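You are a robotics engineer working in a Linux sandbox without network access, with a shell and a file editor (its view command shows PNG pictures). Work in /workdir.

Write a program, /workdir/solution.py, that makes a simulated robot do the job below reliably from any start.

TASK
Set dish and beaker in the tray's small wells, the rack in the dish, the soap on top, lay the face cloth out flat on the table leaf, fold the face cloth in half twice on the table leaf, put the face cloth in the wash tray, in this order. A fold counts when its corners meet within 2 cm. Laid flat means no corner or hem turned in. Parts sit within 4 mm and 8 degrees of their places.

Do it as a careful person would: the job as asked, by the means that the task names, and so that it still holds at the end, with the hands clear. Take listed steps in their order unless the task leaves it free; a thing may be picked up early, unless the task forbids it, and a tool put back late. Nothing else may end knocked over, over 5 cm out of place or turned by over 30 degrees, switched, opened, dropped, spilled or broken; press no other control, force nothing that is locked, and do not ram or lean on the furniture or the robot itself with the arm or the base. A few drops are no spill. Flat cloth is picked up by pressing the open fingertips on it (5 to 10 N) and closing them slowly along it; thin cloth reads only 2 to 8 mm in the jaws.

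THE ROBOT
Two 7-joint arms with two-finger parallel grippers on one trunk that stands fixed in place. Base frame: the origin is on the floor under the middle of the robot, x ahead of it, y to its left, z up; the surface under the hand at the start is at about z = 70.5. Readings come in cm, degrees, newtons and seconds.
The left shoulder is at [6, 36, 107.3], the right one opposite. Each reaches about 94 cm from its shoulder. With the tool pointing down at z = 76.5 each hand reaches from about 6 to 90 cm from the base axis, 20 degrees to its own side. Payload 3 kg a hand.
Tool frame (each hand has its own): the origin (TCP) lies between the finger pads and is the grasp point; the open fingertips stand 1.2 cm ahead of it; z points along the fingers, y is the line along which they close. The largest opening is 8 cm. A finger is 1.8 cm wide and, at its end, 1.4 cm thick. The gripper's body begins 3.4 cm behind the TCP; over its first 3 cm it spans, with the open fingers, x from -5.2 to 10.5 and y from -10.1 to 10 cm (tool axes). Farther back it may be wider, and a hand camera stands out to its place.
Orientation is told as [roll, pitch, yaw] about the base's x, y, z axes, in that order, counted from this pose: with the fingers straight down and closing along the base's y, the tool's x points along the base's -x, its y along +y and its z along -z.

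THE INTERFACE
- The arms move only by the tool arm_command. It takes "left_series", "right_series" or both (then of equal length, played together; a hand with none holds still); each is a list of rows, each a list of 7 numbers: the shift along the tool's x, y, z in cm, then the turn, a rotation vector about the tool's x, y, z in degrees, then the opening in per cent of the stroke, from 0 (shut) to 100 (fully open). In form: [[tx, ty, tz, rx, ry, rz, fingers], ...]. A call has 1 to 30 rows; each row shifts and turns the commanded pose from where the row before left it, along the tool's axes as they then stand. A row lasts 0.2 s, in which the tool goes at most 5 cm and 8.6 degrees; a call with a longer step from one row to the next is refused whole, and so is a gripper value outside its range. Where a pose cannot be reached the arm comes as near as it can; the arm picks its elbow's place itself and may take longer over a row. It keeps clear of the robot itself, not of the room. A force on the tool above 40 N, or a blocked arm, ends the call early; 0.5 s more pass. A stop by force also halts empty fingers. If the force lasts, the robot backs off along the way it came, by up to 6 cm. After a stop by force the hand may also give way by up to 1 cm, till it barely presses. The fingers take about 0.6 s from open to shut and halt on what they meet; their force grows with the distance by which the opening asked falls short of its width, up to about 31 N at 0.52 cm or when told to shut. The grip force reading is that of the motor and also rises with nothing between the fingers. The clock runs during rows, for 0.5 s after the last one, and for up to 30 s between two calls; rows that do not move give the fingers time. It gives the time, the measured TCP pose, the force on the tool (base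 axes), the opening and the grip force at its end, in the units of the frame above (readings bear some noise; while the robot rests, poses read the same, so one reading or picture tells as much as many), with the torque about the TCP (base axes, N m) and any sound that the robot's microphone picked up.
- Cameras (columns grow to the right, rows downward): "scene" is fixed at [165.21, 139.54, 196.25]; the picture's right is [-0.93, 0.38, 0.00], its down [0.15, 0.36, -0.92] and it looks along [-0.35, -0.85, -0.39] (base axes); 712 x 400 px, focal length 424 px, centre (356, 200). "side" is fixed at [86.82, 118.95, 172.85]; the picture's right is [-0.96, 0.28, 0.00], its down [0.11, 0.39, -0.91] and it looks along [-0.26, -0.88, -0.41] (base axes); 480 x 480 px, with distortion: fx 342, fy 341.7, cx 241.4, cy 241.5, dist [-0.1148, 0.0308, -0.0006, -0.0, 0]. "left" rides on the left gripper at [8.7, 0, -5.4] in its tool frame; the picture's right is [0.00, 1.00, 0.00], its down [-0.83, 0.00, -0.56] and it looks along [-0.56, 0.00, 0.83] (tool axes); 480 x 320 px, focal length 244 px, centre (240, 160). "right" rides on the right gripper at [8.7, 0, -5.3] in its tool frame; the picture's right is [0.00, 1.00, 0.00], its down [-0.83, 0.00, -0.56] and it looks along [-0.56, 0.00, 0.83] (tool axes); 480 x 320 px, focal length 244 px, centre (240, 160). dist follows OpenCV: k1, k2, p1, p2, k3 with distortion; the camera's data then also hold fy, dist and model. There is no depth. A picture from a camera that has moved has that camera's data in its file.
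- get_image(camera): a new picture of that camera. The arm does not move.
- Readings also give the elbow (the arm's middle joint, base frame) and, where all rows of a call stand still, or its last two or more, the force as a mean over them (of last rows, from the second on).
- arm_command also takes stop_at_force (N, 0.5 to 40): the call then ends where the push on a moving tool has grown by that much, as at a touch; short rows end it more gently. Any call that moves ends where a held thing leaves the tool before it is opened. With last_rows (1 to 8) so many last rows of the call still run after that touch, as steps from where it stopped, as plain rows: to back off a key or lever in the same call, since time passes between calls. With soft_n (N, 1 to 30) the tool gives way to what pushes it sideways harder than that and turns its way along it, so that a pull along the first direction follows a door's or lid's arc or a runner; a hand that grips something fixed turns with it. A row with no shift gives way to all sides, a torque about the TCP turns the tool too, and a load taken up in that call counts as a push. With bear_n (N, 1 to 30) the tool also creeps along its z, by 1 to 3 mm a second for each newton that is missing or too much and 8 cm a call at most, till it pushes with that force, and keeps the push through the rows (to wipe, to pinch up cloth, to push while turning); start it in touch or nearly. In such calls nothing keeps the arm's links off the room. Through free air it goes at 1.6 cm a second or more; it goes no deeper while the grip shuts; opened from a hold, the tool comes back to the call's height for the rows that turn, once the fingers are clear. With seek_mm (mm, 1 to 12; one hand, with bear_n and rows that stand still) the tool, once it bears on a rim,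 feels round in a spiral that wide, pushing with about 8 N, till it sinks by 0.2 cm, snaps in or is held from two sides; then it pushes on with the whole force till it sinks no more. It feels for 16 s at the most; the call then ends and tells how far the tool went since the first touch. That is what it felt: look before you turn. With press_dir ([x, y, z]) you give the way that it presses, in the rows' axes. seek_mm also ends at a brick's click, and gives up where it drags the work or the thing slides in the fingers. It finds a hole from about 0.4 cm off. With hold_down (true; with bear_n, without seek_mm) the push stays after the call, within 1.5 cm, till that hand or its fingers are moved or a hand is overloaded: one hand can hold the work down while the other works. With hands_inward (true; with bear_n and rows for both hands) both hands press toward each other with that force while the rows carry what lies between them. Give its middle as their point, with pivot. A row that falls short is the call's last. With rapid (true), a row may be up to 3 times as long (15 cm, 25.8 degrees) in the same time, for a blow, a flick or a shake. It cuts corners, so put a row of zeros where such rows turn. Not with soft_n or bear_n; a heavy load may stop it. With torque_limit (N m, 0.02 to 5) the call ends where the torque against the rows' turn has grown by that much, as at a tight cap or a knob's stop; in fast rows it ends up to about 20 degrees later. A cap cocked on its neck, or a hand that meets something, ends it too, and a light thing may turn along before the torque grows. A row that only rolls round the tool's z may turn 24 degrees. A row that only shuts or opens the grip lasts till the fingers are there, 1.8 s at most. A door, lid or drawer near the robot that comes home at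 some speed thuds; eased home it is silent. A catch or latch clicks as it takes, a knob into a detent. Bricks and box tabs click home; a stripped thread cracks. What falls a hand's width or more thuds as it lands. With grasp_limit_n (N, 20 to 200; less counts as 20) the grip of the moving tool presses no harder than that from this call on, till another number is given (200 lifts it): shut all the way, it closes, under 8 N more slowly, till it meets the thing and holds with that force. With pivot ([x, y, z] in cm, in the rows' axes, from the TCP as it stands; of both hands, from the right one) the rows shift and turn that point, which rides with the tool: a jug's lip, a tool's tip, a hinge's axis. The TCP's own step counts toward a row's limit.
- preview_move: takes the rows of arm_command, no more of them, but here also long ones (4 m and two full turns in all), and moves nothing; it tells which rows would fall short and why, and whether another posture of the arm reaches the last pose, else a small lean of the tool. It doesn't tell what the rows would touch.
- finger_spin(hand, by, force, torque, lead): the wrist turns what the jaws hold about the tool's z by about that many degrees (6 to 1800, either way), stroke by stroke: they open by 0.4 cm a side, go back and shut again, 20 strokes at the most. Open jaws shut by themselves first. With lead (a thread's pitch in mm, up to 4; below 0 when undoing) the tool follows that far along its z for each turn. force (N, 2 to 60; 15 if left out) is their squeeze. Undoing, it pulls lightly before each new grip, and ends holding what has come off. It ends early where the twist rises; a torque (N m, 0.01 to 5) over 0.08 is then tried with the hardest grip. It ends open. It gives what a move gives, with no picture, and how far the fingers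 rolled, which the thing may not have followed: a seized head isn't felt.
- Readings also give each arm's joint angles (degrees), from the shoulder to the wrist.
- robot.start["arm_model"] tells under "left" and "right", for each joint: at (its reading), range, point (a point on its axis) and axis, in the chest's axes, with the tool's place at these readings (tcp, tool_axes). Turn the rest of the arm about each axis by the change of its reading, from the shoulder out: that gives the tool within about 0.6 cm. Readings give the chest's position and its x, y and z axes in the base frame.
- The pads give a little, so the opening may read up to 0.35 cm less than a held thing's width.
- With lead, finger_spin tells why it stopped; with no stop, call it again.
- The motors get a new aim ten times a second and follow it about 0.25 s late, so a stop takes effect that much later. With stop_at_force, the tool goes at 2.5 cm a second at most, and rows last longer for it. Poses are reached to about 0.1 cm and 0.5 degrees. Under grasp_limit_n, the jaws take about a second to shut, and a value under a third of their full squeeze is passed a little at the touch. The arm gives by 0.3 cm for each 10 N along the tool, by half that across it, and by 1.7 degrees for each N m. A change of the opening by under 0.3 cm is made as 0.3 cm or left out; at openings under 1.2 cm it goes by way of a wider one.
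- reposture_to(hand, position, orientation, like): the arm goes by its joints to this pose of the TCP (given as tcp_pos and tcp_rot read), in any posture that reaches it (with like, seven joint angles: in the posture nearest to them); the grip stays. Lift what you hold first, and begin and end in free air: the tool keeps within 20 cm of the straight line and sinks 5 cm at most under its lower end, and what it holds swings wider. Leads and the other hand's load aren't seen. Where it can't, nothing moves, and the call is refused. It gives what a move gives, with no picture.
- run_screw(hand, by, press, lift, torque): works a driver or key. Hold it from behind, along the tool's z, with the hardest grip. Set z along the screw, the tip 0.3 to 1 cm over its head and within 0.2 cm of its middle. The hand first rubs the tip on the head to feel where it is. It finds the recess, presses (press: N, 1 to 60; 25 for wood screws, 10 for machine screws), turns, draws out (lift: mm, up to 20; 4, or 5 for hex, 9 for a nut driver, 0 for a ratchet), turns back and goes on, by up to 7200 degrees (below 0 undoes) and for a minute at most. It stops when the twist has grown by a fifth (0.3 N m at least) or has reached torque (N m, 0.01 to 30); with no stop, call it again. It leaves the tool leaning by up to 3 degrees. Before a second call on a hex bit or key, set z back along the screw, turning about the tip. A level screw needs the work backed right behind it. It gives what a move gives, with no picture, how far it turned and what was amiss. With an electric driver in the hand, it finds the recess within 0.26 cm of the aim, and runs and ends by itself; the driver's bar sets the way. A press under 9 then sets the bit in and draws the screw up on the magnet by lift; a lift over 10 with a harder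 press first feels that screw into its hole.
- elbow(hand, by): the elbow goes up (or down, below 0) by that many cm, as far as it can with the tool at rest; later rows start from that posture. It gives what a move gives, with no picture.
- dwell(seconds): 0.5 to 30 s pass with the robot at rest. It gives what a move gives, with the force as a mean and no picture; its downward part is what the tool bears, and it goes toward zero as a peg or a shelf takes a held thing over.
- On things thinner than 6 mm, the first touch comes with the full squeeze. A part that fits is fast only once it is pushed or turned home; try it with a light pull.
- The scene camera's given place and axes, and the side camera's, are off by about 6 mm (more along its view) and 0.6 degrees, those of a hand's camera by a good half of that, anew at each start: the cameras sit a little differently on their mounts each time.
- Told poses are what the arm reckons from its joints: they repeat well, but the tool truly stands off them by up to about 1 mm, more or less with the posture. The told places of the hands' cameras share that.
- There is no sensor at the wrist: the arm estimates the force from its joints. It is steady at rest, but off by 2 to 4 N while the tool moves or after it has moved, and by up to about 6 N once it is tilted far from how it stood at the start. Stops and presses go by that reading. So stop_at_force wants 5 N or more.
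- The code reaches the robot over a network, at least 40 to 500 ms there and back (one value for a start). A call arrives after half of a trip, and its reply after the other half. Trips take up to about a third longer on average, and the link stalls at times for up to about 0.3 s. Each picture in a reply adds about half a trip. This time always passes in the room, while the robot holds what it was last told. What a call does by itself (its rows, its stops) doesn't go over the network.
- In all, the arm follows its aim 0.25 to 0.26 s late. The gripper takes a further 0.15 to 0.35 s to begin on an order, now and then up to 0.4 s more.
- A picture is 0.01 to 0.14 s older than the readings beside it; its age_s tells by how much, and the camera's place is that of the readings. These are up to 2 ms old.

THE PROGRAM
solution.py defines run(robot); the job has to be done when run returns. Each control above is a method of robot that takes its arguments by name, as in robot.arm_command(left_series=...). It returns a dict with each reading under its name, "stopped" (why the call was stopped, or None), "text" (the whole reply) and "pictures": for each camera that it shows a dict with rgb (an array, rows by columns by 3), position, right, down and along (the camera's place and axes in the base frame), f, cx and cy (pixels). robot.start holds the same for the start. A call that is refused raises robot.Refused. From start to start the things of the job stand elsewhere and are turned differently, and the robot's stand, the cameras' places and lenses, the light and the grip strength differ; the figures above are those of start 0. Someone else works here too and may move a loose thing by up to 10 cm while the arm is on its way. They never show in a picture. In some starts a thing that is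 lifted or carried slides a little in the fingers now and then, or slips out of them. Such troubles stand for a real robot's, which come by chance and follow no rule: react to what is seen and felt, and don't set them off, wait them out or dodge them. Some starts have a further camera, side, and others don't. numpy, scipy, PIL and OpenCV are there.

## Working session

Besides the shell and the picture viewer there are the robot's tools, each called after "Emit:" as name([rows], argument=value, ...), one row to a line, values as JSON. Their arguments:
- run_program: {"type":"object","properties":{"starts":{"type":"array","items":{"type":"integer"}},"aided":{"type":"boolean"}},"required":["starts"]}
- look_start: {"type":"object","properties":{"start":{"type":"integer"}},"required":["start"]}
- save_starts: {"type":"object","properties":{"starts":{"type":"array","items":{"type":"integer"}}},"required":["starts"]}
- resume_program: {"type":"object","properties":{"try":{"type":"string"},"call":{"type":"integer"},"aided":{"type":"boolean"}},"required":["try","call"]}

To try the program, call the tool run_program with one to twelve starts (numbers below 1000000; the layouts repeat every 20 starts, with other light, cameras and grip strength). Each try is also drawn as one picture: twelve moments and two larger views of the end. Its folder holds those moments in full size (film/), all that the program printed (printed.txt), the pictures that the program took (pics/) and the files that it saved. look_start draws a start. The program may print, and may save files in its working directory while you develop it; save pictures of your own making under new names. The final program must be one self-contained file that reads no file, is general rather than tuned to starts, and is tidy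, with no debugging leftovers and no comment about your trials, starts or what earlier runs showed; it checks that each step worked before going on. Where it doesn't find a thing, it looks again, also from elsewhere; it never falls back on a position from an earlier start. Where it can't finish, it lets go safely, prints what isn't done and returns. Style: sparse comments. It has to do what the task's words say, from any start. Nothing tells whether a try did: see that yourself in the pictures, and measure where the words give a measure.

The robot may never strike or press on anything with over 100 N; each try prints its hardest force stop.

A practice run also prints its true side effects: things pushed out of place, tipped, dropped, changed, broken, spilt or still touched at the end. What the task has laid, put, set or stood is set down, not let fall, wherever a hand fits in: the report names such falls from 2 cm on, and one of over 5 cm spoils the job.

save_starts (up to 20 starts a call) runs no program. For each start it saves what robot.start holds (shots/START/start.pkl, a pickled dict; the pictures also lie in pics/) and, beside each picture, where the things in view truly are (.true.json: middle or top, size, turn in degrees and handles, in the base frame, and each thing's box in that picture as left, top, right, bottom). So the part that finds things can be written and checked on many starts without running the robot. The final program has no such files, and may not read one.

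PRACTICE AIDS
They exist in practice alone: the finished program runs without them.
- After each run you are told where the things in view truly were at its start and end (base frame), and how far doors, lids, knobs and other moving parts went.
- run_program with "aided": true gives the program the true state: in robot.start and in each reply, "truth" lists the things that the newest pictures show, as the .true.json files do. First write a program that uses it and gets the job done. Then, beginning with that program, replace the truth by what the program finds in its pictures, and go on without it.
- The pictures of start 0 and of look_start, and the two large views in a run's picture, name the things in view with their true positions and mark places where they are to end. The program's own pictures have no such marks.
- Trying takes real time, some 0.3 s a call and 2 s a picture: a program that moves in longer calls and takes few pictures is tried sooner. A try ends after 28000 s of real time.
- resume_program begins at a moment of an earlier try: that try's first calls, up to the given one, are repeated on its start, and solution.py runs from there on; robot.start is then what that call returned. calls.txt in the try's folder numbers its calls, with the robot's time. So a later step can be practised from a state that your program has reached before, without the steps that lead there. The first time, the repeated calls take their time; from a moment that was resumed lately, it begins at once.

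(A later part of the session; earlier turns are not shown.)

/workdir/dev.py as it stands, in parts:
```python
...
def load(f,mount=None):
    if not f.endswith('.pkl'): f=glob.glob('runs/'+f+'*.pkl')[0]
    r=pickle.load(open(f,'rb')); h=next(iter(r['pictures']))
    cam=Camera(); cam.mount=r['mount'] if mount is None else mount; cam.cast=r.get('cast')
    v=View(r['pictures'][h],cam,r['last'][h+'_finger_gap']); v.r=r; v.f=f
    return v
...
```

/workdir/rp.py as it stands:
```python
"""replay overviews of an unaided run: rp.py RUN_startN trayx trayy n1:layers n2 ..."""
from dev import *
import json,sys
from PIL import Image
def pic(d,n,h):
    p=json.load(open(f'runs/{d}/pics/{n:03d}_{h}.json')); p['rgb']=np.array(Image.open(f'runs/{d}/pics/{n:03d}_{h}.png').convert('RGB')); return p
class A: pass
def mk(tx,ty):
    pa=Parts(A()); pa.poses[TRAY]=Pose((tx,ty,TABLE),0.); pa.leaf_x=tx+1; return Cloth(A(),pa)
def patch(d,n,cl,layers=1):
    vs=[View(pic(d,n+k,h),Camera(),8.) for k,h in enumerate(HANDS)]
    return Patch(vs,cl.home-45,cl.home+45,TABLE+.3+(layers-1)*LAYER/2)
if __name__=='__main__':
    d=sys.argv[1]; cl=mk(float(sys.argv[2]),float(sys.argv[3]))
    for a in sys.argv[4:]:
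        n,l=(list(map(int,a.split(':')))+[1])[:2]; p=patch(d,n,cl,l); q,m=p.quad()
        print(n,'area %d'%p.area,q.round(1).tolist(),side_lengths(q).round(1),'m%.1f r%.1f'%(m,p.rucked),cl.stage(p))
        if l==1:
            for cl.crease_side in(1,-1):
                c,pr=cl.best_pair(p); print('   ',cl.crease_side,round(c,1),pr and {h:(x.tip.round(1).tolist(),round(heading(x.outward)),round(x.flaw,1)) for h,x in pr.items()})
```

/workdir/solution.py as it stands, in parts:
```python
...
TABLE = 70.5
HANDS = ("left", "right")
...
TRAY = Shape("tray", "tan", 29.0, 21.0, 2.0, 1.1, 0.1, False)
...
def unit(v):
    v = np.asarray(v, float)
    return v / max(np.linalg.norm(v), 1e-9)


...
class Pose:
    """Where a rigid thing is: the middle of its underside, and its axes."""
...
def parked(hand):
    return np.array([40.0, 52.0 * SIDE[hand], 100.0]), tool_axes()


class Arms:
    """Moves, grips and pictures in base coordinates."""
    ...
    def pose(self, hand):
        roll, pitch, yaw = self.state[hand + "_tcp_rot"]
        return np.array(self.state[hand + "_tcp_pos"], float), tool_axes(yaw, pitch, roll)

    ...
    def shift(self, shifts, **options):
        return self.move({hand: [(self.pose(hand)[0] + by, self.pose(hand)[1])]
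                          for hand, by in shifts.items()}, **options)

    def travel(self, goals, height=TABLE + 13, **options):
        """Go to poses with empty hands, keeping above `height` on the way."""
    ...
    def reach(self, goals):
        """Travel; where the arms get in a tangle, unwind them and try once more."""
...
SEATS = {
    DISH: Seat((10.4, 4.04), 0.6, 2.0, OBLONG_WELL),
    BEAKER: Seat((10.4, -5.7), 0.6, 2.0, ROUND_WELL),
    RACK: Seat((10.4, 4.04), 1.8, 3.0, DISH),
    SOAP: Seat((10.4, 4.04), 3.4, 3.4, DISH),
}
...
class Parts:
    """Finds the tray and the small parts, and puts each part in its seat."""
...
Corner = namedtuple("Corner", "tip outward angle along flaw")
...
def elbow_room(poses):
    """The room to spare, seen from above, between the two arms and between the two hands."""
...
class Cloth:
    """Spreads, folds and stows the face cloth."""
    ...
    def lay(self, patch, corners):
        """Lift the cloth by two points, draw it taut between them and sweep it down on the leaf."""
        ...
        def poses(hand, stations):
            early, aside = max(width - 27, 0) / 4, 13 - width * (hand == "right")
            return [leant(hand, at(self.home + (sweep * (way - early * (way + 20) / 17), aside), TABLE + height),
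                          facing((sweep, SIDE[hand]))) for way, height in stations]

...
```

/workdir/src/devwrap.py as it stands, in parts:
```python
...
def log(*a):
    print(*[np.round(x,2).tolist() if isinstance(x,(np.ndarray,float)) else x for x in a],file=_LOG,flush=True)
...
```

View /workdir/runs/053_start215/film.png

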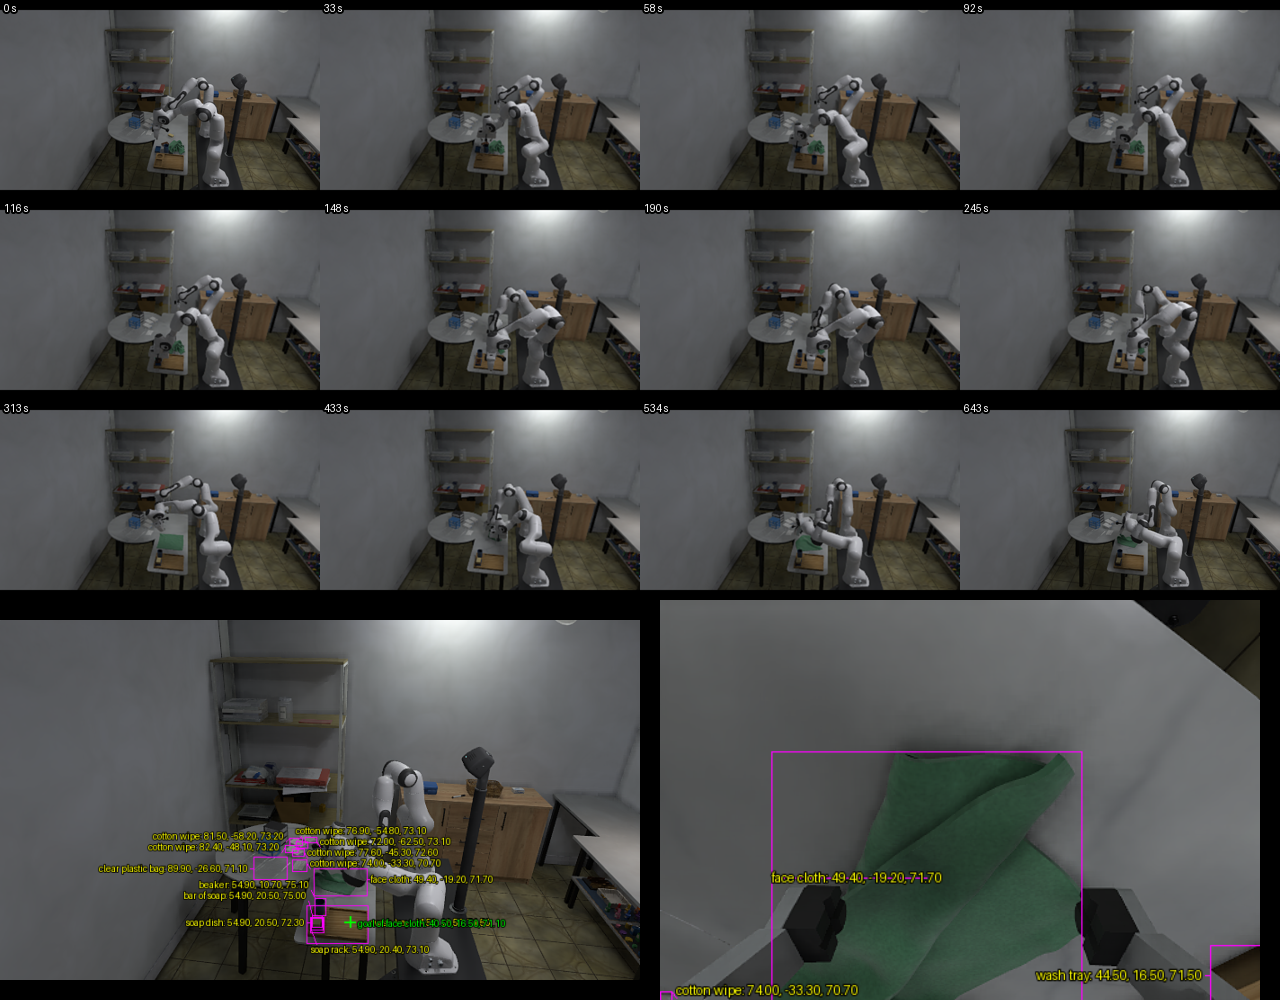

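```bash
cd /workdir; python3 - <<'E'
import json,glob,os
for f in sorted(glob.glob('runs/053_start215/pics/*.json'),key=lambda f:int(os.path.basename(f).split('_')[0])):
    n=int(os.path.basename(f).split('_')[0])
    if n<170: continue
    p=json.load(open(f)); print(os.path.basename(f),[round(x,1) for x in p['position']],[round(x,2) for x in p['along']],[round(x,2) for x in p['right']])
E
sed -n 180,325p runs/053_start215/calls.txt | awk '{printf "%s %s %s; ", $1,$2,substr($4,1,7)} END{print ""}'; cat src/20_motion.py; cat mont.py
```

```text
175_right.json [44.0, -27.5, 85.4] [-0.13, 0.54, -0.83] [-0.98, -0.22, 0.0]
187_left.json [44.2, 5.2, 109.1] [0.05, -0.36, -0.93] [-0.24, 0.9, -0.36]
188_right.json [44.4, -27.8, 109.4] [0.04, 0.36, -0.93] [0.24, 0.9, 0.36]
191_left.json [60.1, 1.4, 85.4] [-0.48, -0.29, -0.83] [0.52, -0.85, -0.0]
192_right.json [46.7, -36.6, 85.3] [-0.12, 0.55, -0.82] [-0.98, -0.21, -0.0]
209_left.json [48.9, -1.9, 109.3] [0.04, -0.36, -0.93] [-0.25, 0.9, -0.36]
210_right.json [48.9, -35.1, 109.3] [0.05, 0.36, -0.93] [0.25, 0.9, 0.36]
212_left.json [58.5, 3.1, 85.3] [0.01, -0.56, -0.83] [1.0, 0.0, 0.01]
213_right.json [58.8, -39.7, 85.3] [-0.0, 0.56, -0.83] [-1.0, -0.01, -0.0]
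224_left.json [43.2, -1.7, 109.3] [0.04, -0.36, -0.93] [-0.25, 0.9, -0.36]
225_right.json [43.3, -34.6, 109.4] [0.05, 0.36, -0.93] [0.24, 0.9, 0.36]
227_right.json [29.9, -5.8, 87.3] [0.56, -0.01, -0.83] [0.01, 1.0, -0.0]
237_left.json [41.8, -1.7, 109.3] [0.05, -0.37, -0.93] [-0.24, 0.9, -0.37]
238_right.json [42.1, -34.7, 109.3] [0.05, 0.36, -0.93] [0.25, 0.9, 0.36]
241_right.json [29.8, -6.4, 87.3] [0.56, -0.01, -0.83] [0.02, 1.0, -0.0]
252_left.json [42.0, -7.8, 109.4] [0.05, -0.36, -0.93] [-0.24, 0.9, -0.36]
253_right.json [42.1, -40.9, 109.3] [0.05, 0.36, -0.93] [0.25, 0.9, 0.36]
255_left.json [41.0, -6.6, 109.2] [0.05, -0.37, -0.93] [-0.25, 0.89, -0.37]
256_right.json [41.0, -39.6, 109.3] [0.05, 0.36, -0.93] [0.25, 0.9, 0.36]
258_right.json [51.4, -37.3, 85.3] [-0.42, 0.37, -0.83] [-0.66, -0.75, 0.0]
269_left.json [42.6, -10.3, 109.3] [0.05, -0.37, -0.93] [-0.24, 0.9, -0.37]
270_right.json [42.8, -43.4, 109.3] [0.05, 0.37, -0.93] [0.24, 0.9, 0.37]
272_left.json [35.8, -11.1, 85.3] [0.09, -0.56, -0.83] [0.99, 0.16, 0.0]
273_right.json [54.6, -45.6, 85.4] [-0.39, 0.4, -0.83] [-0.72, -0.69, 0.0]
296_left.json [48.5, -2.1, 109.3] [0.05, -0.36, -0.93] [-0.24, 0.9, -0.36]
297_right.json [48.8, -35.0, 109.2] [0.05, 0.36, -0.93] [0.24, 0.9, 0.36]
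299_right.json [28.9, -17.5, 85.4] [0.56, -0.01, -0.83] [0.01, 1.0, -0.0]
309_right.json [29.4, -17.3, 85.5] [0.56, -0.01, -0.83] [0.02, 1.0, -0.0]
321_left.json [53.7, 4.1, 109.0] [0.05, -0.36, -0.93] [-0.25, 0.9, -0.36]
322_right.json [53.7, -28.5, 109.5] [0.05, 0.36, -0.93] [0.25, 0.9, 0.36]
326_left.json [67.3, -21.6, 85.3] [-0.52, 0.22, -0.83] [-0.38, -0.92, -0.0]
327_right.json [33.7, -36.3, 85.3] [0.35, 0.44, -0.83] [-0.79, 0.62, 0.0]
342_left.json [48.8, -2.1, 109.3] [0.05, -0.36, -0.93] [-0.25, 0.9, -0.36]
343_right.json [48.8, -35.0, 109.3] [0.05, 0.36, -0.93] [0.25, 0.9, 0.36]
350_left.json [66.9, -24.5, 87.9] [-0.27, 0.07, -0.96] [-0.25, -0.97, -0.0]
351_right.json [27.3, -24.9, 85.4] [0.5, 0.27, -0.83] [-0.48, 0.88, -0.0]
367_left.json [62.8, -24.6, 88.9] [-0.29, 0.08, -0.95] [-0.26, -0.96, -0.0]
368_right.json [28.7, -25.2, 83.8] [0.5, 0.27, -0.83] [-0.48, 0.88, -0.0]
373_left.json [62.8, -24.6, 88.9] [-0.29, 0.08, -0.95] [-0.26, -0.96, -0.0]
374_right.json [28.7, -25.2, 83.8] [0.5, 0.27, -0.83] [-0.48, 0.88, -0.0]
379_left.json [62.8, -24.6, 88.9] [-0.29, 0.08, -0.95] [-0.26, -0.96, -0.0]
380_right.json [28.7, -25.2, 83.8] [0.5, 0.27, -0.83] [-0.48, 0.88, -0.0]
386_left.json [62.8, -24.6, 88.9] [-0.29, 0.08, -0.95] [-0.26, -0.96, -0.0]
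387_right.json [28.7, -25.2, 83.8] [0.5, 0.27, -0.83] [-0.48, 0.88, -0.0]
392_left.json [62.8, -24.6, 88.9] [-0.29, 0.08, -0.95] [-0.26, -0.96, -0.0]
393_right.json [28.7, -25.2, 83.8] [0.5, 0.27, -0.83] [-0.48, 0.88, -0.0]
398_left.json [62.8, -24.6, 88.9] [-0.29, 0.08, -0.95] [-0.26, -0.96, -0.0]
399_right.json [28.7, -25.2, 83.8] [0.5, 0.27, -0.83] [-0.48, 0.88, -0.0]
404_left.json [62.8, -24.6, 88.9] [-0.29, 0.08, -0.95] [-0.26, -0.96, -0.0]
405_right.json [28.7, -25.2, 83.8] [0.5, 0.27, -0.83] [-0.48, 0.88, -0.0]
410_left.json [62.8, -24.6, 88.9] [-0.29, 0.08, -0.95] [-0.26, -0.96, -0.0]
411_right.json [28.7, -25.2, 83.8] [0.5, 0.27, -0.83] [-0.48, 0.88, -0.0]
180 319.4 arm_com; 181 321.2 arm_com; 182 322.8 arm_com; 183 324.7 arm_com; 184 331.5 arm_com; 185 336.2 arm_com; 186 337.4 arm_com; 187 339.9 arm_com; 188 343.9 arm_com; 189 344.1 get_ima; 190 344.3 get_ima; 191 348.1 arm_com; 192 348.2 get_ima; 193 350.0 arm_com; 194 351.8 arm_com; 195 353.4 arm_com; 196 355.3 arm_com; 197 357.3 arm_com; 198 359.4 arm_com; 199 361.0 arm_com; 200 365.6 arm_com; 201 365.8 get_ima; 202 366.0 get_ima; 203 369.8 arm_com; 204 369.9 get_ima; 205 371.6 arm_com; 206 373.5 arm_com; 207 375.1 arm_com; 208 377.0 arm_com; 209 379.2 arm_com; 210 382.9 arm_com; 211 384.2 arm_com; 212 385.8 arm_com; 213 389.5 arm_com; 214 389.6 get_ima; 215 389.8 get_ima; 216 391.2 arm_com; 217 391.4 get_ima; 218 391.6 get_ima; 219 397.4 arm_com; 220 397.5 get_ima; 221 399.0 arm_com; 222 400.7 arm_com; 223 402.3 arm_com; 224 405.4 arm_com; 225 407.6 arm_com; 226 409.9 arm_com; 227 411.2 arm_com; 228 412.8 arm_com; 229 418.1 arm_com; 230 418.2 get_ima; 231 418.5 get_ima; 232 424.6 arm_com; 233 424.7 get_ima; 234 425.0 get_ima; 235 427.2 arm_com; 236 429.1 arm_com; 237 430.7 arm_com; 238 433.0 arm_com; 239 434.0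 arm_com; 240 436.2 arm_com; 241 440.9 arm_com; 242 442.6 arm_com; 243 444.2 arm_com; 244 445.9 arm_com; 245 447.6 arm_com; 246 452.9 arm_com; 247 454.1 arm_com; 248 455.8 arm_com; 249 460.1 arm_com; 250 461.5 arm_com; 251 464.5 repostu; 252 465.9 arm_com; 253 471.5 repostu; 254 475.1 arm_com; 255 475.2 get_ima; 256 475.5 get_ima; 257 479.7 arm_com; 258 479.9 get_ima; 259 481.4 arm_com; 260 483.3 arm_com; 261 484.9 arm_com; 262 487.4 arm_com; 263 490.2 arm_com; 264 492.4 arm_com; 265 494.0 arm_com; 266 495.3 arm_com; 267 495.4 get_ima; 268 496.9 arm_com; 269 498.6 arm_com; 270 500.2 arm_com; 271 502.0 arm_com; 272 506.4 arm_com; 273 508.5 arm_com; 274 511.2 arm_com; 275 516.8 arm_com; 276 518.5 arm_com; 277 522.7 arm_com; 278 522.8 get_ima; 279 523.0 get_ima; 280 532.6 arm_com; 281 533.6 arm_com; 282 533.7 get_ima; 283 534.0 get_ima; 284 535.5 arm_com; 285 537.4 arm_com; 286 539.0 arm_com; 287 541.4 arm_com; 288 543.6 arm_com; 289 548.9 arm_com; 290 550.5 arm_com; 291 552.2 arm_com; 292 553.9 arm_com; 293 559.1 arm_com; 294 560.6 arm_com; 295 562.2 arm_com; 296 567.3 arm_com; 297 567.4 get_ima; 298 567.7 get_ima; 299 571.3 arm_com; 300 572.3 arm_com; 301 574.9 repostu; 302 576.0 arm_com; 303 580.4 repostu; 304 586.8 arm_com; 305 586.9 get_ima; 306 587.2 get_ima; 307 588.7 arm_com; 308 590.4 arm_com; 309 592.0 arm_com; 310 593.7 arm_com; 311 596.2 arm_com; 312 598.8 arm_com; 313 601.9 arm_com; 314 604.7 arm_com; 315 605.9 arm_com; 316 607.0 arm_com; 317 608.7 arm_com; 318 609.5 arm_com; 319 610.3 arm_com; 320 611.2 arm_com; 321 611.4 get_ima; 322 611.6 get_ima; 323 612.7 arm_com; 324 613.5 arm_com; 325 614.4 arm_com; 
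# ---------------------------------------------------------------- arms

SHORTEST, LONGEST = 23.3, 69.0


def shoulder(hand):
    return np.array([6.0, 36.0 * SIDE[hand], 107.3])


def twist(hand, position, axes):
    """The tool's yaw, unwrapped to the side on which the wrist joint can get there."""
    middle = heading(position - shoulder(hand)) - 45 * SIDE[hand]
    return middle + wrap(heading(axes[:, 1]) - 90 - middle)


def stretch(hand, position, axes):
    """The distance from the shoulder to the wrist."""
    z = axes[:, 2]
    back = shoulder(hand) - position + 20.7 * z
    return np.linalg.norm(back - 8.8 * unit(back - (back @ z) * z))


def strain(hand, position, axes):
    """Below 0 where the arm reaches the pose with room to spare; grows with the shortfall."""
    roll = twist(hand, position, axes) - heading(position - shoulder(hand)) + 45 * SIDE[hand]
    return max(stretch(hand, position, axes) - LONGEST, (abs(roll) - 148) / 3)


def leant(hand, position, axes, hinge=None, longest=LONGEST):
    """The pose, leant as little as keeps the arm from being cramped or overstretched."""
    outward = at(across(position[:2] - shoulder(hand)[:2]), 0)
    hinge = outward if hinge is None else hinge * np.sign(hinge @ outward)
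    cramped = stretch(hand, position, axes) < SHORTEST
    for lean in range(26):
        leaning = turn(hinge, lean if cramped else -lean) @ axes
        if SHORTEST <= stretch(hand, position, leaning) <= longest:
            break
    return position, leaning


def blend(hand, start, end, share):
    """A pose part of the way between two, turning the way round that the wrist allows."""
    yaws = [twist(hand, *pose) for pose in (start, end)]
    first, last = (turn(UP, -yaw) @ pose[1] for yaw, pose in zip(yaws, (start, end)))
    swing = Rotation.from_matrix(last @ first.T).as_rotvec()
    lean = Rotation.from_rotvec(share * swing).as_matrix()
    axes = turn(UP, yaws[0] + share * (yaws[1] - yaws[0])) @ lean @ first
    return start[0] + share * (end[0] - start[0]), axes


def angle_between(first, second):
    return float(np.degrees(Rotation.from_matrix(first.T @ second).magnitude()))


def vantage(hand, target, distance, yaw, pitch, roll=0.0):
    """The tool pose that shows a point from as steeply above as the arm's reach allows."""
    poses = []
    for lean in np.arange(pitch, -30, -7):
        axes = tool_axes(yaw, lean, roll)
        camera = target - distance * (axes @ (CAMERA_ALONG - 0.12 * CAMERA_DOWN))
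        poses.append((camera - axes @ CAMERA_AT, axes))
    return min(poses, key=lambda pose: max(strain(hand, *pose), 0))


def parked(hand):
    return np.array([40.0, 52.0 * SIDE[hand], 100.0]), tool_axes()


class Arms:
    """Moves, grips and pictures in base coordinates."""

    def __init__(self, robot):
        self.robot = robot
        self.state = dict(robot.start)
        self.opening = {hand: self.gap(hand) for hand in HANDS}
        self.cameras = {hand: Camera() for hand in HANDS}
        self.easy = {hand: list(self.state[hand + "_joint angles"]) for hand in HANDS}

    def pose(self, hand):
        roll, pitch, yaw = self.state[hand + "_tcp_rot"]
        return np.array(self.state[hand + "_tcp_pos"], float), tool_axes(yaw, pitch, roll)

    def gap(self, hand):
        return self.state[hand + "_finger_gap"]

    def force(self, hand):
        return np.array(self.state[hand + "_force"], float)

    def look(self, hand):
        picture = self.robot.get_image(camera=hand)["pictures"][hand]
        return View(picture, self.cameras[hand], self.gap(hand))

    def send(self, rows, **options):
        """Play rows; False if something ended them early."""
        for first in range(0, len(next(iter(rows.values()))), 30):
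            series = {hand + "_series": r[first:first + 30] for hand, r in rows.items()}
            try:
                self.state.update(self.robot.arm_command(**series, **options))
            except self.robot.Refused as refusal:
                raise Failed(f"a move was refused: {refusal}")
            if self.state["stopped"]:
                return False
        return True

    def percent(self, hand):
        return float(np.clip(100 * self.opening[hand] / STROKE, 0, 100))

    def move(self, paths, speed=4.5, ease=1.0, settle=0, **options):
        """Take hands along equally long lists of poses, at `speed` cm a row.

        Returns whether they all arrived.
        """
        paths = {hand: [self.pose(hand)] + list(path) for hand, path in paths.items()}
        for hand, path in paths.items():
            paths[hand] = path[:1] + [leant(hand, *blend(hand, a, b, share), longest=np.inf)
                                      for a, b in zip(path, path[1:]) for share in np.arange(1, 11) / 10]
        legs = 1e-4
        for hand, path in paths.items():
            legs = np.maximum(legs, [
                max(np.linalg.norm(b[0] - a[0]) / speed,
                    angle_between(a[1], blend(hand, a, b, 0.1)[1]) / 0.75)
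                for a, b in zip(path, path[1:])])
        knots = np.r_[0, np.cumsum(legs)]
        count = int(np.ceil(knots[-1] + ease))
        pace = np.minimum(1, np.minimum(np.arange(1, count + 1), np.arange(count, 0, -1)) / (ease + 1))
        while knots[-1] > pace.sum():
            pace = np.insert(pace, len(pace) // 2, min(1, pace.max() + 1 / (ease + 1)))
        places = np.interp(np.cumsum(pace) / pace.sum() * knots[-1], knots, np.arange(len(knots)))
        rows = {}
        for hand, path in paths.items():
            rows[hand], (position, axes) = [], path[0]
            for place in np.r_[places, [places[-1]] * settle]:
                leg = min(int(place), len(path) - 2)
                goal, goal_axes = blend(hand, path[leg], path[leg + 1], place - leg)
                spin = Rotation.from_matrix(axes.T @ goal_axes).as_rotvec(degrees=True)
                rows[hand].append([*map(float, (goal - position) @ axes), *map(float, spin),
                                   self.percent(hand)])
                position, axes = goal, goal_axes
        return self.send(rows, **options) and all(
            np.linalg.norm(self.pose(hand)[0] - path[-1][0]) < 1.2
            and angle_between(self.pose(hand)[1], path[-1][1]) < 4 for hand, path in paths.items())

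    def grip(self, openings, rows=3, drift=None, **options):
        """Bring the fingers to these openings (cm) evenly over so many rows, while the hands drift."""
        series = {hand: [] for hand in openings}
        for hand, opening in openings.items():
            step = (drift[hand] @ self.pose(hand)[1] / rows).tolist() if drift else [0.0] * 3
            start = self.gap(hand) if abs(self.gap(hand) - opening) > 0.25 else opening
            for self.opening[hand] in np.linspace(start, opening, rows + 1)[1:]:
                series[hand].append(step + [0.0] * 3 + [self.percent(hand)])
        return self.send(series, **options)

    def shift(self, shifts, **options):
        return self.move({hand: [(self.pose(hand)[0] + by, self.pose(hand)[1])]
                          for hand, by in shifts.items()}, **options)

    def travel(self, goals, height=TABLE + 13, **options):
        """Go to poses with empty hands, keeping above `height` on the way."""
        paths = {}
        for hand, (goal, goal_axes) in goals.items():
            position, axes = self.pose(hand)
            paths[hand] = [(at(position, max(position[2], height)), axes),
                           (at(goal, max(goal[2], height)), goal_axes), (goal, goal_axes)]
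        return self.move(paths, **options)

    def reach(self, goals):
        """Travel; where the arms get in a tangle, unwind them and try once more."""
        if self.travel(goals):
            return True
        for hand in sorted(HANDS, key=lambda hand: -SIDE[hand] * self.pose(hand)[0][1]):
            position, axes = self.pose(hand)
            self.move({hand: [(at((max(position[0], 42), position[1]), max(position[2], TABLE + 28)), axes)]})
            if self.pose(hand)[0][2] > TABLE + 22:
                with suppress(self.robot.Refused):
                    self.state.update(self.robot.reposture_to(
                        hand=hand, position=parked(hand)[0].tolist(), orientation=[0, 0, 0], like=self.easy[hand]))
        return self.travel(goals)

    def go(self, hand, goal):
        """Send one empty hand to a pose while the other one makes room."""
        goals = {hand: goal}
        if dist(self.pose(OTHER[hand])[0], parked(OTHER[hand])[0]) > 2:
            goals[OTHER[hand]] = parked(OTHER[hand])
        return self.reach(goals)

    def inspect(self, hand, target, distance, yaw=0.0, pitch=NADIR_PITCH):
        self.opening[hand] = STROKE
        self.go(hand, vantage(hand, target, distance, yaw, pitch))
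        return self.look(hand)

    def lower(self, hand, z, speed=0.3):
        """Go straight down to a height or to a touch; returns how far it fell short.

        The force reading is noisy, so a touch counts only if it is felt twice.
        """
        position, axes = self.pose(hand)
        short = np.inf
        for limit in (6, 7, 8, 9):
            self.move({hand: [(at(position, z), axes)]}, speed=speed, ease=0, stop_at_force=limit)
            before, short = short, self.pose(hand)[0][2] - z
            if short < 0.2 or before - short < 0.25:
                break
        return short

    def withdraw(self):
        """Set down whatever is still held, and take the hands out of the way."""
        holding = {hand: self.pose(hand) for hand in HANDS if self.opening[hand] == 0}
        if holding:
            self.move({hand: [(at(position, TABLE + TIP + 1), axes)] for hand, (position, axes) in holding.items()},
                      speed=0.5, ease=0, stop_at_force=8)
            self.grip({hand: min(self.gap(hand) + 2, STROKE) for hand in holding})
        self.reach({hand: parked(hand) for hand in HANDS})


import sys,cv2,numpy as np
def mont(files,out,cols=4,scale=1.0,labels=None):
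    ims=[cv2.imread(f) if isinstance(f,str) else f for f in files]
    h=max(i.shape[0] for i in ims); w=max(i.shape[1] for i in ims)
    rows=(len(ims)+cols-1)//cols
    H,W=int(h*scale),int(w*scale)
    M=np.zeros((rows*H,cols*W,3),np.uint8)
    for k,i in enumerate(ims):
        i=cv2.resize(i,None,fx=scale,fy=scale,interpolation=cv2.INTER_CUBIC if scale>1 else cv2.INTER_AREA)[:H,:W].copy()
        if labels: cv2.putText(i,str(labels[k]),(3,14),0,0.5,(0,255,255),1)
        M[k//cols*H:k//cols*H+i.shape[0],k%cols*W:k%cols*W+i.shape[1]]=i
    cv2.imwrite(out,M)
if __name__=='__main__':
    import os
    out,cols,scale=sys.argv[1],int(sys.argv[2]),float(sys.argv[3])
    mont(sys.argv[4:],out,cols,scale,[os.path.basename(f) for f in sys.argv[4:]])
```

```bash
cd /workdir; P=runs/053_start215/pics; python3 mont.py m1.png 4 0.66 $P/209_left.png $P/224_left.png $P/237_left.png $P/252_left.png $P/269_left.png $P/296_left.png $P/321_left.png $P/342_left.png $P/343_right.png $P/350_left.png $P/351_right.png $P/367_left.png $P/368_right.png $P/411_right.png $P/410_left.png; ls runs/053_start215/film; cat runs/053_start215/printed.txt; head -5 runs/053_start215/calls.txt; python3 rp.py 053_start215 44.5 16.5 187 209 224:2 237:4 252:4 255 269 296 321 342
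```

```text
00_0s.png
01_33s.png
02_58s.png
03_92s.png
04_116s.png
05_148s.png
06_190s.png
07_245s.png
08_313s.png
09_433s.png
10_534s.png
11_643s.png
Stopped: the face cloth was not found. Not done: lay the face cloth flat, fold it once, fold it again, put it in the tray.
1 2.0 s arm_command
2 2.2 s get_image
3 4.2 s arm_command
4 4.4 s get_image
5 7.9 s arm_command
187 area 473 [[30.3, 2.0], [30.8, -13.0], [45.0, -30.4], [55.3, -2.1]] [14.9 22.5 30.1 25.4] m4.1 r90.7 None
    1 6.0 {'left': ([54.7, -2.0], 31, np.float32(0.2)), 'right': ([45.0, -30.1], -78, np.float32(2.7))}
    -1 3.0 {'left': ([54.7, -2.0], 31, np.float32(0.2)), 'right': ([45.0, -30.1], -78, np.float32(2.7))}
209 area 864 [[31.2, -3.1], [31.2, -33.0], [60.4, -32.6], [60.4, -3.9]] [29.9 29.2 28.7 29.2] m0.6 r0.0 0
    1 1.1 {'left': ([60.9, -3.6], 43, np.float32(0.1)), 'right': ([61.1, -32.8], -44, np.float32(0.9))}
    -1 1.1 {'left': ([60.9, -3.6], 43, np.float32(0.1)), 'right': ([61.1, -32.8], -44, np.float32(0.9))}
224 area 448 [[30.9, -3.1], [31.4, -33.0], [45.9, -33.3], [46.0, -3.4]] [29.9 14.5 29.9 15.1] m0.5 r0.0 1
237 area 434 [[31.2, -3.3], [31.4, -32.8], [46.0, -32.9], [45.8, -3.9]] [29.6 14.6 29.1 14.6] m0.5 r0.0 1
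252 area 290 [[26.8, -10.0], [33.2, -32.0], [47.0, -33.6], [44.5, -17.1]] [22.9 14.  16.7 19.1] m3.7 r23.5 None
255 area 291 [[23.6, -8.5], [37.9, -32.5], [47.1, -33.6], [44.6, -17.3]] [27.9  9.2 16.4 22.7] m7.1 r20.6 None
    1 4.5 {'left': ([30.6, -11.0], 104, np.float32(2.3)), 'right': ([46.3, -32.9], -43, np.float32(0.9))}
    -1 4.5 {'left': ([30.6, -11.0], 104, np.float32(2.3)), 'right': ([46.3, -32.9], -43, np.float32(0.9))}
269 area 285 [[30.0, -14.9], [41.3, -39.4], [50.5, -41.4], [49.5, -24.4]] [27.   9.5 17.  21.7] m6.8 r15.5 None
    1 5.2 {'left': ([36.7, -17.6], 100, np.float32(2.6)), 'right': ([50.0, -40.6], -45, np.float32(0.8))}
    -1 5.2 {'left': ([36.7, -17.6], 100, np.float32(2.6)), 'right': ([50.0, -40.6], -45, np.float32(0.8))}
296 area 600 [[36.0, -15.9], [50.9, -37.9], [64.7, -26.8], [59.7, 2.3]] [26.5 17.8 29.5 29.8] m3.0 r13.5 None
    1 5.3 {'left': ([61.2, -16.2], -10, np.float32(3.0)), 'right': ([49.0, -37.2], -108, np.float32(0.7))}
    -1 5.3 {'left': ([61.2, -16.2], -10, np.float32(3.0)), 'right': ([49.0, -37.2], -108, np.float32(0.7))}
321 area 759 [[33.6, -4.5], [37.5, -31.9], [64.2, -26.2], [60.3, 2.6]] [27.7 27.3 29.1 27.6] m5.3 r0.3 None
    1 4.6 {'left': ([61.6, -18.6], -23, np.float32(3.2)), 'right': ([37.2, -30.7], -129, np.float32(0.7))}
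    -1 4.6 {'left': ([61.6, -18.6], -23, np.float32(3.2)), 'right': ([37.2, -30.7], -129, np.float32(0.7))}
342 area 706 [[41.4, 1.2], [32.3, -21.6], [62.5, -30.2], [65.3, -0.2]] [24.5 31.4 30.1 23.9] m3.5 r0.0 None
    1 4.3 {'left': ([62.7, -4.1], 12, 2.5), 'right': ([61.2, -30.1], -63, np.float32(0.7))}
    -1 4.3 {'left': ([62.7, -4.1], 12, 2.5), 'right': ([61.2, -30.1], -63, np.float32(0.7))}
```

View /workdir/m1.png

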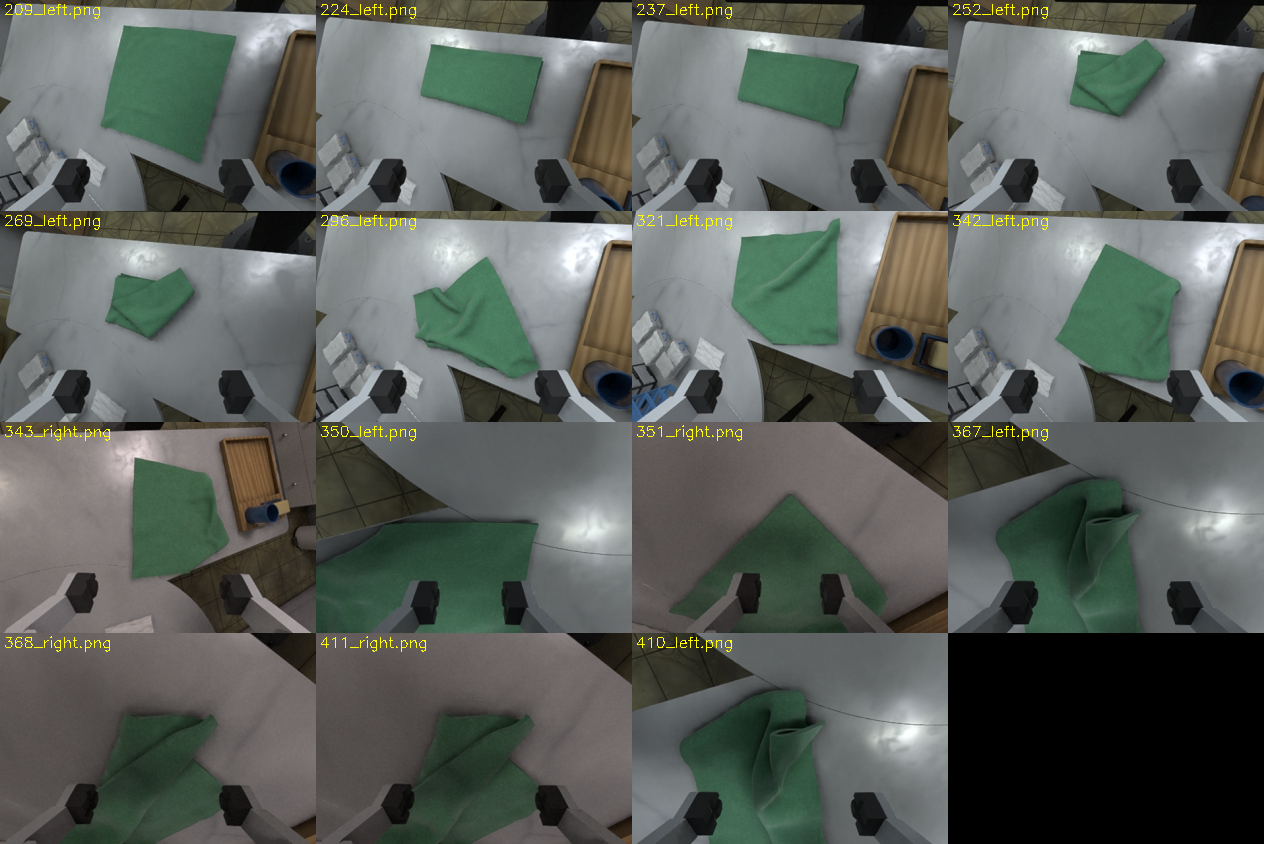

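```bash
cd /workdir; cat b.sh src/r0.py src/clog.py src/e22.py src/w1.py; sed -n 296,318p src/40_cloth.py; grep -rhi "meet\|would" runs/*/printed.txt | cut -c1-200 | sort | uniq -c | sort -rn | head -20
```

```text
#!/bin/sh
cd /workdir/src && cat 00_head.py 10_vision.py 20_motion.py 30_parts.py $( [ -f 40_cloth.py ] && echo 40_cloth.py ) devwrap.py "$@" > ../solution.py && python3 -m py_compile ../solution.py
def restore(robot):
    arms=Arms(robot); arms.truth=[]
    for h,(m,c) in {'left': ([-0.2765, -0.1277, -0.5914, 0.1176, 0.1291, -0.0707], [-0.021299999207258224, -0.00279999990016222]), 'right': ([-0.0267, 0.1836, -0.9131, -0.2342, -0.0258, -0.3296], [-0.016899999231100082, -0.03869999945163727])}.items(): arms.cameras[h].mount[:]=m; arms.cameras[h].cast=None if c is None else np.array(c)
    arms.easy={'left': [29.1, -2.7, 5.5, 130.0, 0.3, 52.7, 34.5], 'right': [-1.6, -17.4, 2.9, 157.2, 1.3, 40.1, 0.1]}
    return Cloth(arms,Pose((54.45,16.5,TABLE),0.))
CLOTHLOG[0]=False
def tcs(arms):
    t=true_thing(arms,'face cloth','own_corners')
    return (t['own_corners'],t['lies_open']) if t else None
def _wrap(name,fmt):
    f=getattr(Cloth,name)
    def g(self,*a,**k):
        r=f(self,*a,**k); log('##',name,*fmt(self,a,r)); return r
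    setattr(Cloth,name,g)
def cstr(c): return '(%.1f,%.1f a%d f%.1f)'%(*c.tip,c.angle,c.flaw)
def _ov(s,a,r):
    q,m=r.quad(); return ['n%d'%s.arms.n,'area %d'%r.area,q.round(1).tolist(),side_lengths(q).round(1).tolist(),'misfit %.1f ruck %.1f'%(m,r.rucked),'stage',s.stage(r),'TRUE',tcs(s.arms)]
_wrap('overview',_ov)
_wrap('best_pair',lambda s,a,r:['%.1f'%r[0],r[1] and {h:cstr(c) for h,c in r[1].items()},[cstr(c) for c in a[0].corners()]])
_wrap('take_corners',lambda s,a,r:[r,{h:(cstr(c),s.arms.gap(h)) for h,c in a[0].items()}])
_wrap('take_side',lambda s,a,r:[r,s.arms.gap(a[0]),s.arms.pose(a[0])[0]])
_wrap('carry',lambda s,a,r:[r,[s.arms.pose(h)[0].round(1).tolist() for h in a[0]]])
for n in('shake_out','pull','lay','fold_once','fold_again','stow','brush'): _wrap(n,lambda s,a,r:[True,'t%d'%s.arms.state['clock']])
def cloth_stage(cl):
    try: cl.put_away(); print('done',cl.arms.state['clock'],int(time.time()-_T0))
    except Failed as e: print('FAILED',e,cl.arms.state['clock'],int(time.time()-_T0))
_carry=Cloth.carry
def carry(self,paths,*a,**k):
    h=next(iter(paths)); fold=sys._getframe(1).f_code.co_name.startswith('fold')
    if fold: self.arms.look(h); log('## held',tcs(self.arms))
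    r=_carry(self,paths,*a,**k)
    if fold: self.arms.look(h); log('## over',tcs(self.arms))
    return r
Cloth.carry=carry
_send2=Arms.send
def send(self,rows,**o):
    ok=_send2(self,rows,**o); s=self.state
    log('     J',*[(s[h+'_joint angles'],s[h+'_elbow']) for h in HANDS])
    if s['stopped']: log('     STOP',s['text'][:900].replace('\n',' | '))
    return ok
Arms.send=send
def run(robot):
    arms=Arms(robot); arms.truth=[]; s=arms.state
    log('START',{k:v for k,v in s.items() if k not in('pictures','truth','arm_model','text')})
    arms.easy={'left':[6.4, 6.1, 4.8, 128.3, -0.7, 45.7, 11.7],'right':[10.7, 10.9, 4.4, 111.3, -1.0, 57.8, 15.6]}
    parts=Parts(arms); parts.poses[TRAY]=Pose((59.5,31.5,TABLE),0.); parts.leaf_x=60.5; parts.seated=set(SEATS)
    cl=Cloth(arms,parts); cl.middle=cl.home; cl.crease_side=1; cl.released=[np.array([73.9,9.5,72]),np.array([73.9,-17,72])]
    for b in (lambda hand, point: 2 * (hand == "left") + 0.12 * point.tip.sum(),lambda hand, point: dist(shoulder(hand), point.tip) / 200):
        p=cl.overview(); h,c=cl.best_hold(p,b); log('## hold',h,cstr(c))
        log('## hover',cl.hover({h:corner_grip(h,c,TOP_PINCH)},TOP_PINCH))
    cl.overview()
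_held=Parts.held
def held(self,view,shape,below):
    r=_held(self,view,shape,below); log('misfit',shape.name,below,r and self.arms.pose('left')[0][2]-r.foot[2],r and r.foot); return r
Parts.held=held
_so=Parts.socket
def socket(self,view,shape):
    r=_so(self,view,shape); log('socket',r and r.foot); return r
Parts.socket=socket
_sits=Parts.sits
def sits(self,shape):
    r=_sits(self,shape); log('sits',shape.name,r,self.poses[shape].foot-self.seat_pose(shape).foot,self.poses[shape].yaw); return r
Parts.sits=sits
_find=Parts.find
def find(self,shape):
    _find(self,shape); p=self.poses[shape]; print('find',shape.name,p.foot.round(1),round(p.yaw),round(p.tilt))
Parts.find=find
_sv=Parts.survey
def survey(self):
    _sv(self); log('survey',*[(s.name,p.foot.round(2).tolist(),round(p.yaw,1)) for s,p in self.poses.items()])
Parts.survey=survey
_ft=Parts.find_tray
def find_tray(self):
    again=TRAY in self.poses; _ft(self)
    if again: print('find_tray',_tag(),self.tray.foot.round(2))
Parts.find_tray=find_tray
_pa=Cloth.put_away
def put_away(self):
    log('## parts done',self.arms.state['clock']); _pa(self); print('done',self.arms.state['clock'],int(time.time()-_T0))
Cloth.put_away=put_away
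_ovv=Cloth.overview
def overview(self,*a):
    if time.time()-_T0>CAP*60: raise Failed('dev time cap')
    return _ovv(self,*a)
Cloth.overview=overview
CAP=55
        self.let_go(grips, pinch)
        return False

    def take_corners(self, corners, inward, pinch, grip=corner_grip):
        """Pinch a corner with each of the hands named, after a close look at it."""
        if not self.hover({hand: grip(hand, corner, pinch) for hand, corner in corners.items()}, pinch):
            return False
        grips = {}
        for hand, corner in corners.items():
            patch = self.close_up(hand, corner.tip)
            if patch.area < 10:
                return False
            nearest = patch.corner_at(patch.along[np.linalg.norm(patch.points - corner.tip, axis=1).argmin()])
            seen = min(patch.corners() + [nearest], key=lambda c: dist(c.tip, corner.tip) + 1.5 * (c is nearest))
            if dist(seen.tip, corner.tip) > 2 or seen.outward @ corner.outward < 0.7:
                return False
            grips[hand] = grip(hand, seen, pinch)
        return self.pinch(grips, pinch, inward)

    def seize(self, corners, inward, pinch):
        """Take corners; after a miss, once more with a wider pinch."""
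        return any(self.take_corners(corners, inward, widened(pinch, extra)) for extra in (0, 0.7))
```

```bash
cd /workdir; cat src/devwrap.py; cat > src/e23.py <<'E'
_send2=Arms.send
def send(self,rows,**o):
    ok=_send2(self,rows,**o); s=self.state
    log('     J',*[(s[h+'_tcp_pos'],s[h+'_tcp_rot'],s[h+'_joint angles'],s[h+'_elbow']) for h in HANDS])
    if s['stopped']: log('     STOP',s['stopped'],s['text'][:500].replace('\n',' | '))
    return ok
Arms.send=send
def run(robot):
    arms=Arms(robot); arms.truth=[]; s=arms.state
    log('START',{k:v for k,v in s.items() if k not in('pictures','truth','arm_model','text')})
    arms.easy={'left':[6.4, 6.1, 4.8, 128.3, -0.7, 45.7, 11.7],'right':[10.7, 10.9, 4.4, 111.3, -1.0, 57.8, 15.6]}
    arms.opening={h:0 for h in HANDS}
    parts=Parts(arms); parts.poses[TRAY]=Pose((44.5,16.5,TABLE),0.); parts.leaf_x=45.5; parts.seated=set(SEATS)
    cl=Cloth(arms,parts); cl.middle=cl.home; cl.crease_side=1
    log('room',elbow_room({h:arms.pose(h) for h in HANDS}))
    cl.seize=lambda *a:True
    class P: area=706; middle=np.array([49.,-15.])
    cl.lay(P,{h:Corner(arms.pose(h)[0][:2],0,0,0,0) for h in HANDS})
    log('room',elbow_room({h:arms.pose(h) for h in HANDS}))
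    arms.travel({h:parked(h) for h in HANDS})
    for h in HANDS:
        for d in product((-1,0,1),(-1,0,1),(0,1)):
            if not any(d): continue
            p,ax=arms.pose(h)
            r=robot.preview_move(**{h+'_series':[[*map(float,(2*unit(d))@ax),0,0,0,100]]*4})
            log('PV',h,d,{k:v for k,v in r.items() if k in('stopped',)},r['text'][:260].replace('\n',' | '))
    for h,d in (('right',(0,-6,2)),('left',(0,6,2)),('right',(0,-6,2)),('left',(0,6,2))):
        log('try',h,d,arms.shift({h:np.array(d,float)}))
    log('reach',arms.reach({h:parked(h) for h in HANDS}))
E
./b.sh clog.py e23.py
```

```text
import pickle, time, sys
_T0=time.time()
_look=Arms.look
def _tag():
    f=sys._getframe(2); n=[]
    while f and len(n)<2:
        if f.f_code.co_name not in('<lambda>','<listcomp>'): n.append(f.f_code.co_name)
        f=f.f_back
    return '-'.join(n[::-1])
def look(self,hand):
    r=dict(self.robot.get_image(camera=hand)); self.n=getattr(self,'n',-1)+1
    r['last']={k:v for k,v in self.state.items() if k not in('pictures','truth')}; r['mount']=self.cameras[hand].mount.copy(); r['cast']=self.cameras[hand].cast
    r['truth']=[t for t in r.get('truth',[]) if t['name'] not in('cotton wipe','small drawer')]
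    self.truth=r['truth']
    pickle.dump(r,open('L%03d_%s_%s.pkl'%(self.n,hand[0],_tag()),'wb'))
    log('look',self.n,hand,_tag(),[(t['own_corners'],t['lies_open'],t['top_z']) for t in r['truth'] if t['name']=='face cloth'] if CLOTHLOG[0] else '')
    return View(r['pictures'][hand],self.cameras[hand],self.gap(hand))
Arms.look=look
CLOTHLOG=[False]
_LOG=open('log.txt','a')
def log(*a):
    print(*[np.round(x,2).tolist() if isinstance(x,(np.ndarray,float)) else x for x in a],file=_LOG,flush=True)
_send=Arms.send
def send(self,rows,**o):
    ok=_send(self,rows,**o); s=self.state
    log('  t%.0f'%s['clock'],_tag(),len(next(iter(rows.values()))),o or '',*[(h[0],s[h+'_tcp_pos'],s[h+'_tcp_rot'],s[h+'_force'],s[h+'_finger_gap']) for h in rows],(s['stopped'] or '')[:90],*[l for l in s['text'].split('\n') if any(k in l for k in('sound','short','heard','reach'))])
    return ok
Arms.send=send
def true_thing(arms,name,key='centre'):
    for t in arms.truth:
        if t['name']==name and key in t: return t
```

Emit:
resume_program(try="053_start215", call=312)

```text
start 215: the program ran to its end; ended at 628 s after 44 calls; force stops 0; side effects: none; picture: runs/054_start215/film.png
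truly, at the start (base frame, cm): soap dish middle [58.6, -0.4, 71.7], turned -90.0 degrees; soap rack middle [51.9, -11.9, 71.3], turned -145.0 degrees; bar of soap middle [46.8, -29.6, 71.6], turned -32.0 degrees; beaker middle [49.5, 0.1, 74.5], turned -99.0 degrees; face cloth middle [38.1, -7.1, 72.3], its own corners [[34.3, 2.1, 70.8], [29.9, -9.1, 71.0], [42.4, -21.5, 70.8], [42.7, 5.2, 73.5]], 38% lying open; table leaf top [45.5, -29.5, 70.5], turned -90.0 degrees; wash tray top [40.5, 16.5, 71.1], turned -90.0 degrees; cotton wipe middle [74.0, -33.3, 70.7], its own corners [[69.9, -38.3, 70.6], [76.4, -39.0, 70.8], [78.0, -28.3, 70.6], [71.5, -27.6, 70.7]], 100% lying open; wash tray middle [44.5, 16.5, 71.5], turned -90.0 degrees; cotton wipe middle [77.6, -45.3, 72.6], its own corners [[78.0, -49.6, 72.4], [81.3, -43.8, 72.4], [81.4, -43.5, 72.6], [78.2, -49.3, 72.7]], 57% lying open; cotton wipe middle [77.2, -45.1, 72.1], its own corners [[76.7, -40.9, 72.1], [73.5, -46.7, 72.0], [73.4, -46.9, 72.2], [76.6, -41.1, 72.4]], 57% lying open; cotton wipe middle [77.5, -45.4, 71.5], its own corners [[78.1, -49.6, 71.4], [81.2, -43.8, 71.3], [81.3, -43.6, 71.6], [78.2, -49.4, 71.6]], 57% lying open; cotton wipe middle [77.2, -45.2, 71.0], its own corners [[76.7, -41.0, 70.9], [73.5, -46.8, 70.8], [73.4, -47.0, 71.1], [76.6, -41.2, 71.1]], 57% lying open; small drawer middle [79.2, -46.2, 71.9], turned -119.0 degrees; cotton wipe middle [82.4, -48.1, 73.2], its own corners [[83.0, -52.3, 73.4], [86.1, -46.5, 73.0], [86.2, -46.2, 73.3], [83.1, -52.1, 73.6]], 58% lying open; cotton wipe middle [76.9, -54.8, 73.1], its own corners [[76.9, -59.1, 72.9], [80.7, -53.7, 72.9], [80.9, -53.5, 73.2], [77.1, -58.9, 73.2]], 57% lying open
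truly, at the end (base frame, cm): soap dish middle [54.9, 20.5, 72.3], turned -90.0 degrees; soap rack middle [54.9, 20.4, 73.1], turned -90.0 degrees; bar of soap middle [54.9, 20.5, 75.0], turned -90.0 degrees; beaker middle [54.9, 10.7, 75.1], turned -101.0 degrees; face cloth middle [49.3, -19.2, 71.8], its own corners [[40.3, -7.0, 71.5], [55.1, -17.2, 70.8], [58.2, -27.6, 71.5], [31.5, -19.1, 72.8]], 47% lying open; table leaf top [45.5, -29.5, 70.5], turned -90.0 degrees; wash tray top [40.5, 16.5, 71.1], turned -90.0 degrees; cotton wipe middle [72.0, -62.5, 73.1], its own corners [[71.8, -66.7, 72.9], [75.9, -61.5, 72.9], [76.0, -61.3, 73.4], [72.0, -66.5, 73.2]], 58% lying open; cotton wipe middle [71.7, -62.3, 72.6], its own corners [[71.8, -58.1, 72.5], [67.7, -63.2, 72.5], [67.6, -63.5, 72.8], [71.7, -58.3, 72.8]], 58% lying open; cotton wipe middle [72.0, -62.5, 72.0], its own corners [[71.8, -66.8, 71.8], [75.9, -61.6, 71.8], [76.0, -61.4, 72.1], [72.0, -66.5, 72.1]], 58% lying open; cotton wipe middle [71.6, -62.4, 71.5], its own corners [[71.7, -58.2, 71.4], [67.7, -63.4, 71.3], [67.5, -63.6, 71.6], [71.5, -58.4, 71.7]], 58% lying open; cotton wipe middle [71.9, -62.6, 71.0], its own corners [[71.8, -66.8, 70.8], [75.8, -61.6, 70.8], [76.0, -61.4, 71.1], [71.9, -66.6, 71.1]], 58% lying open
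```

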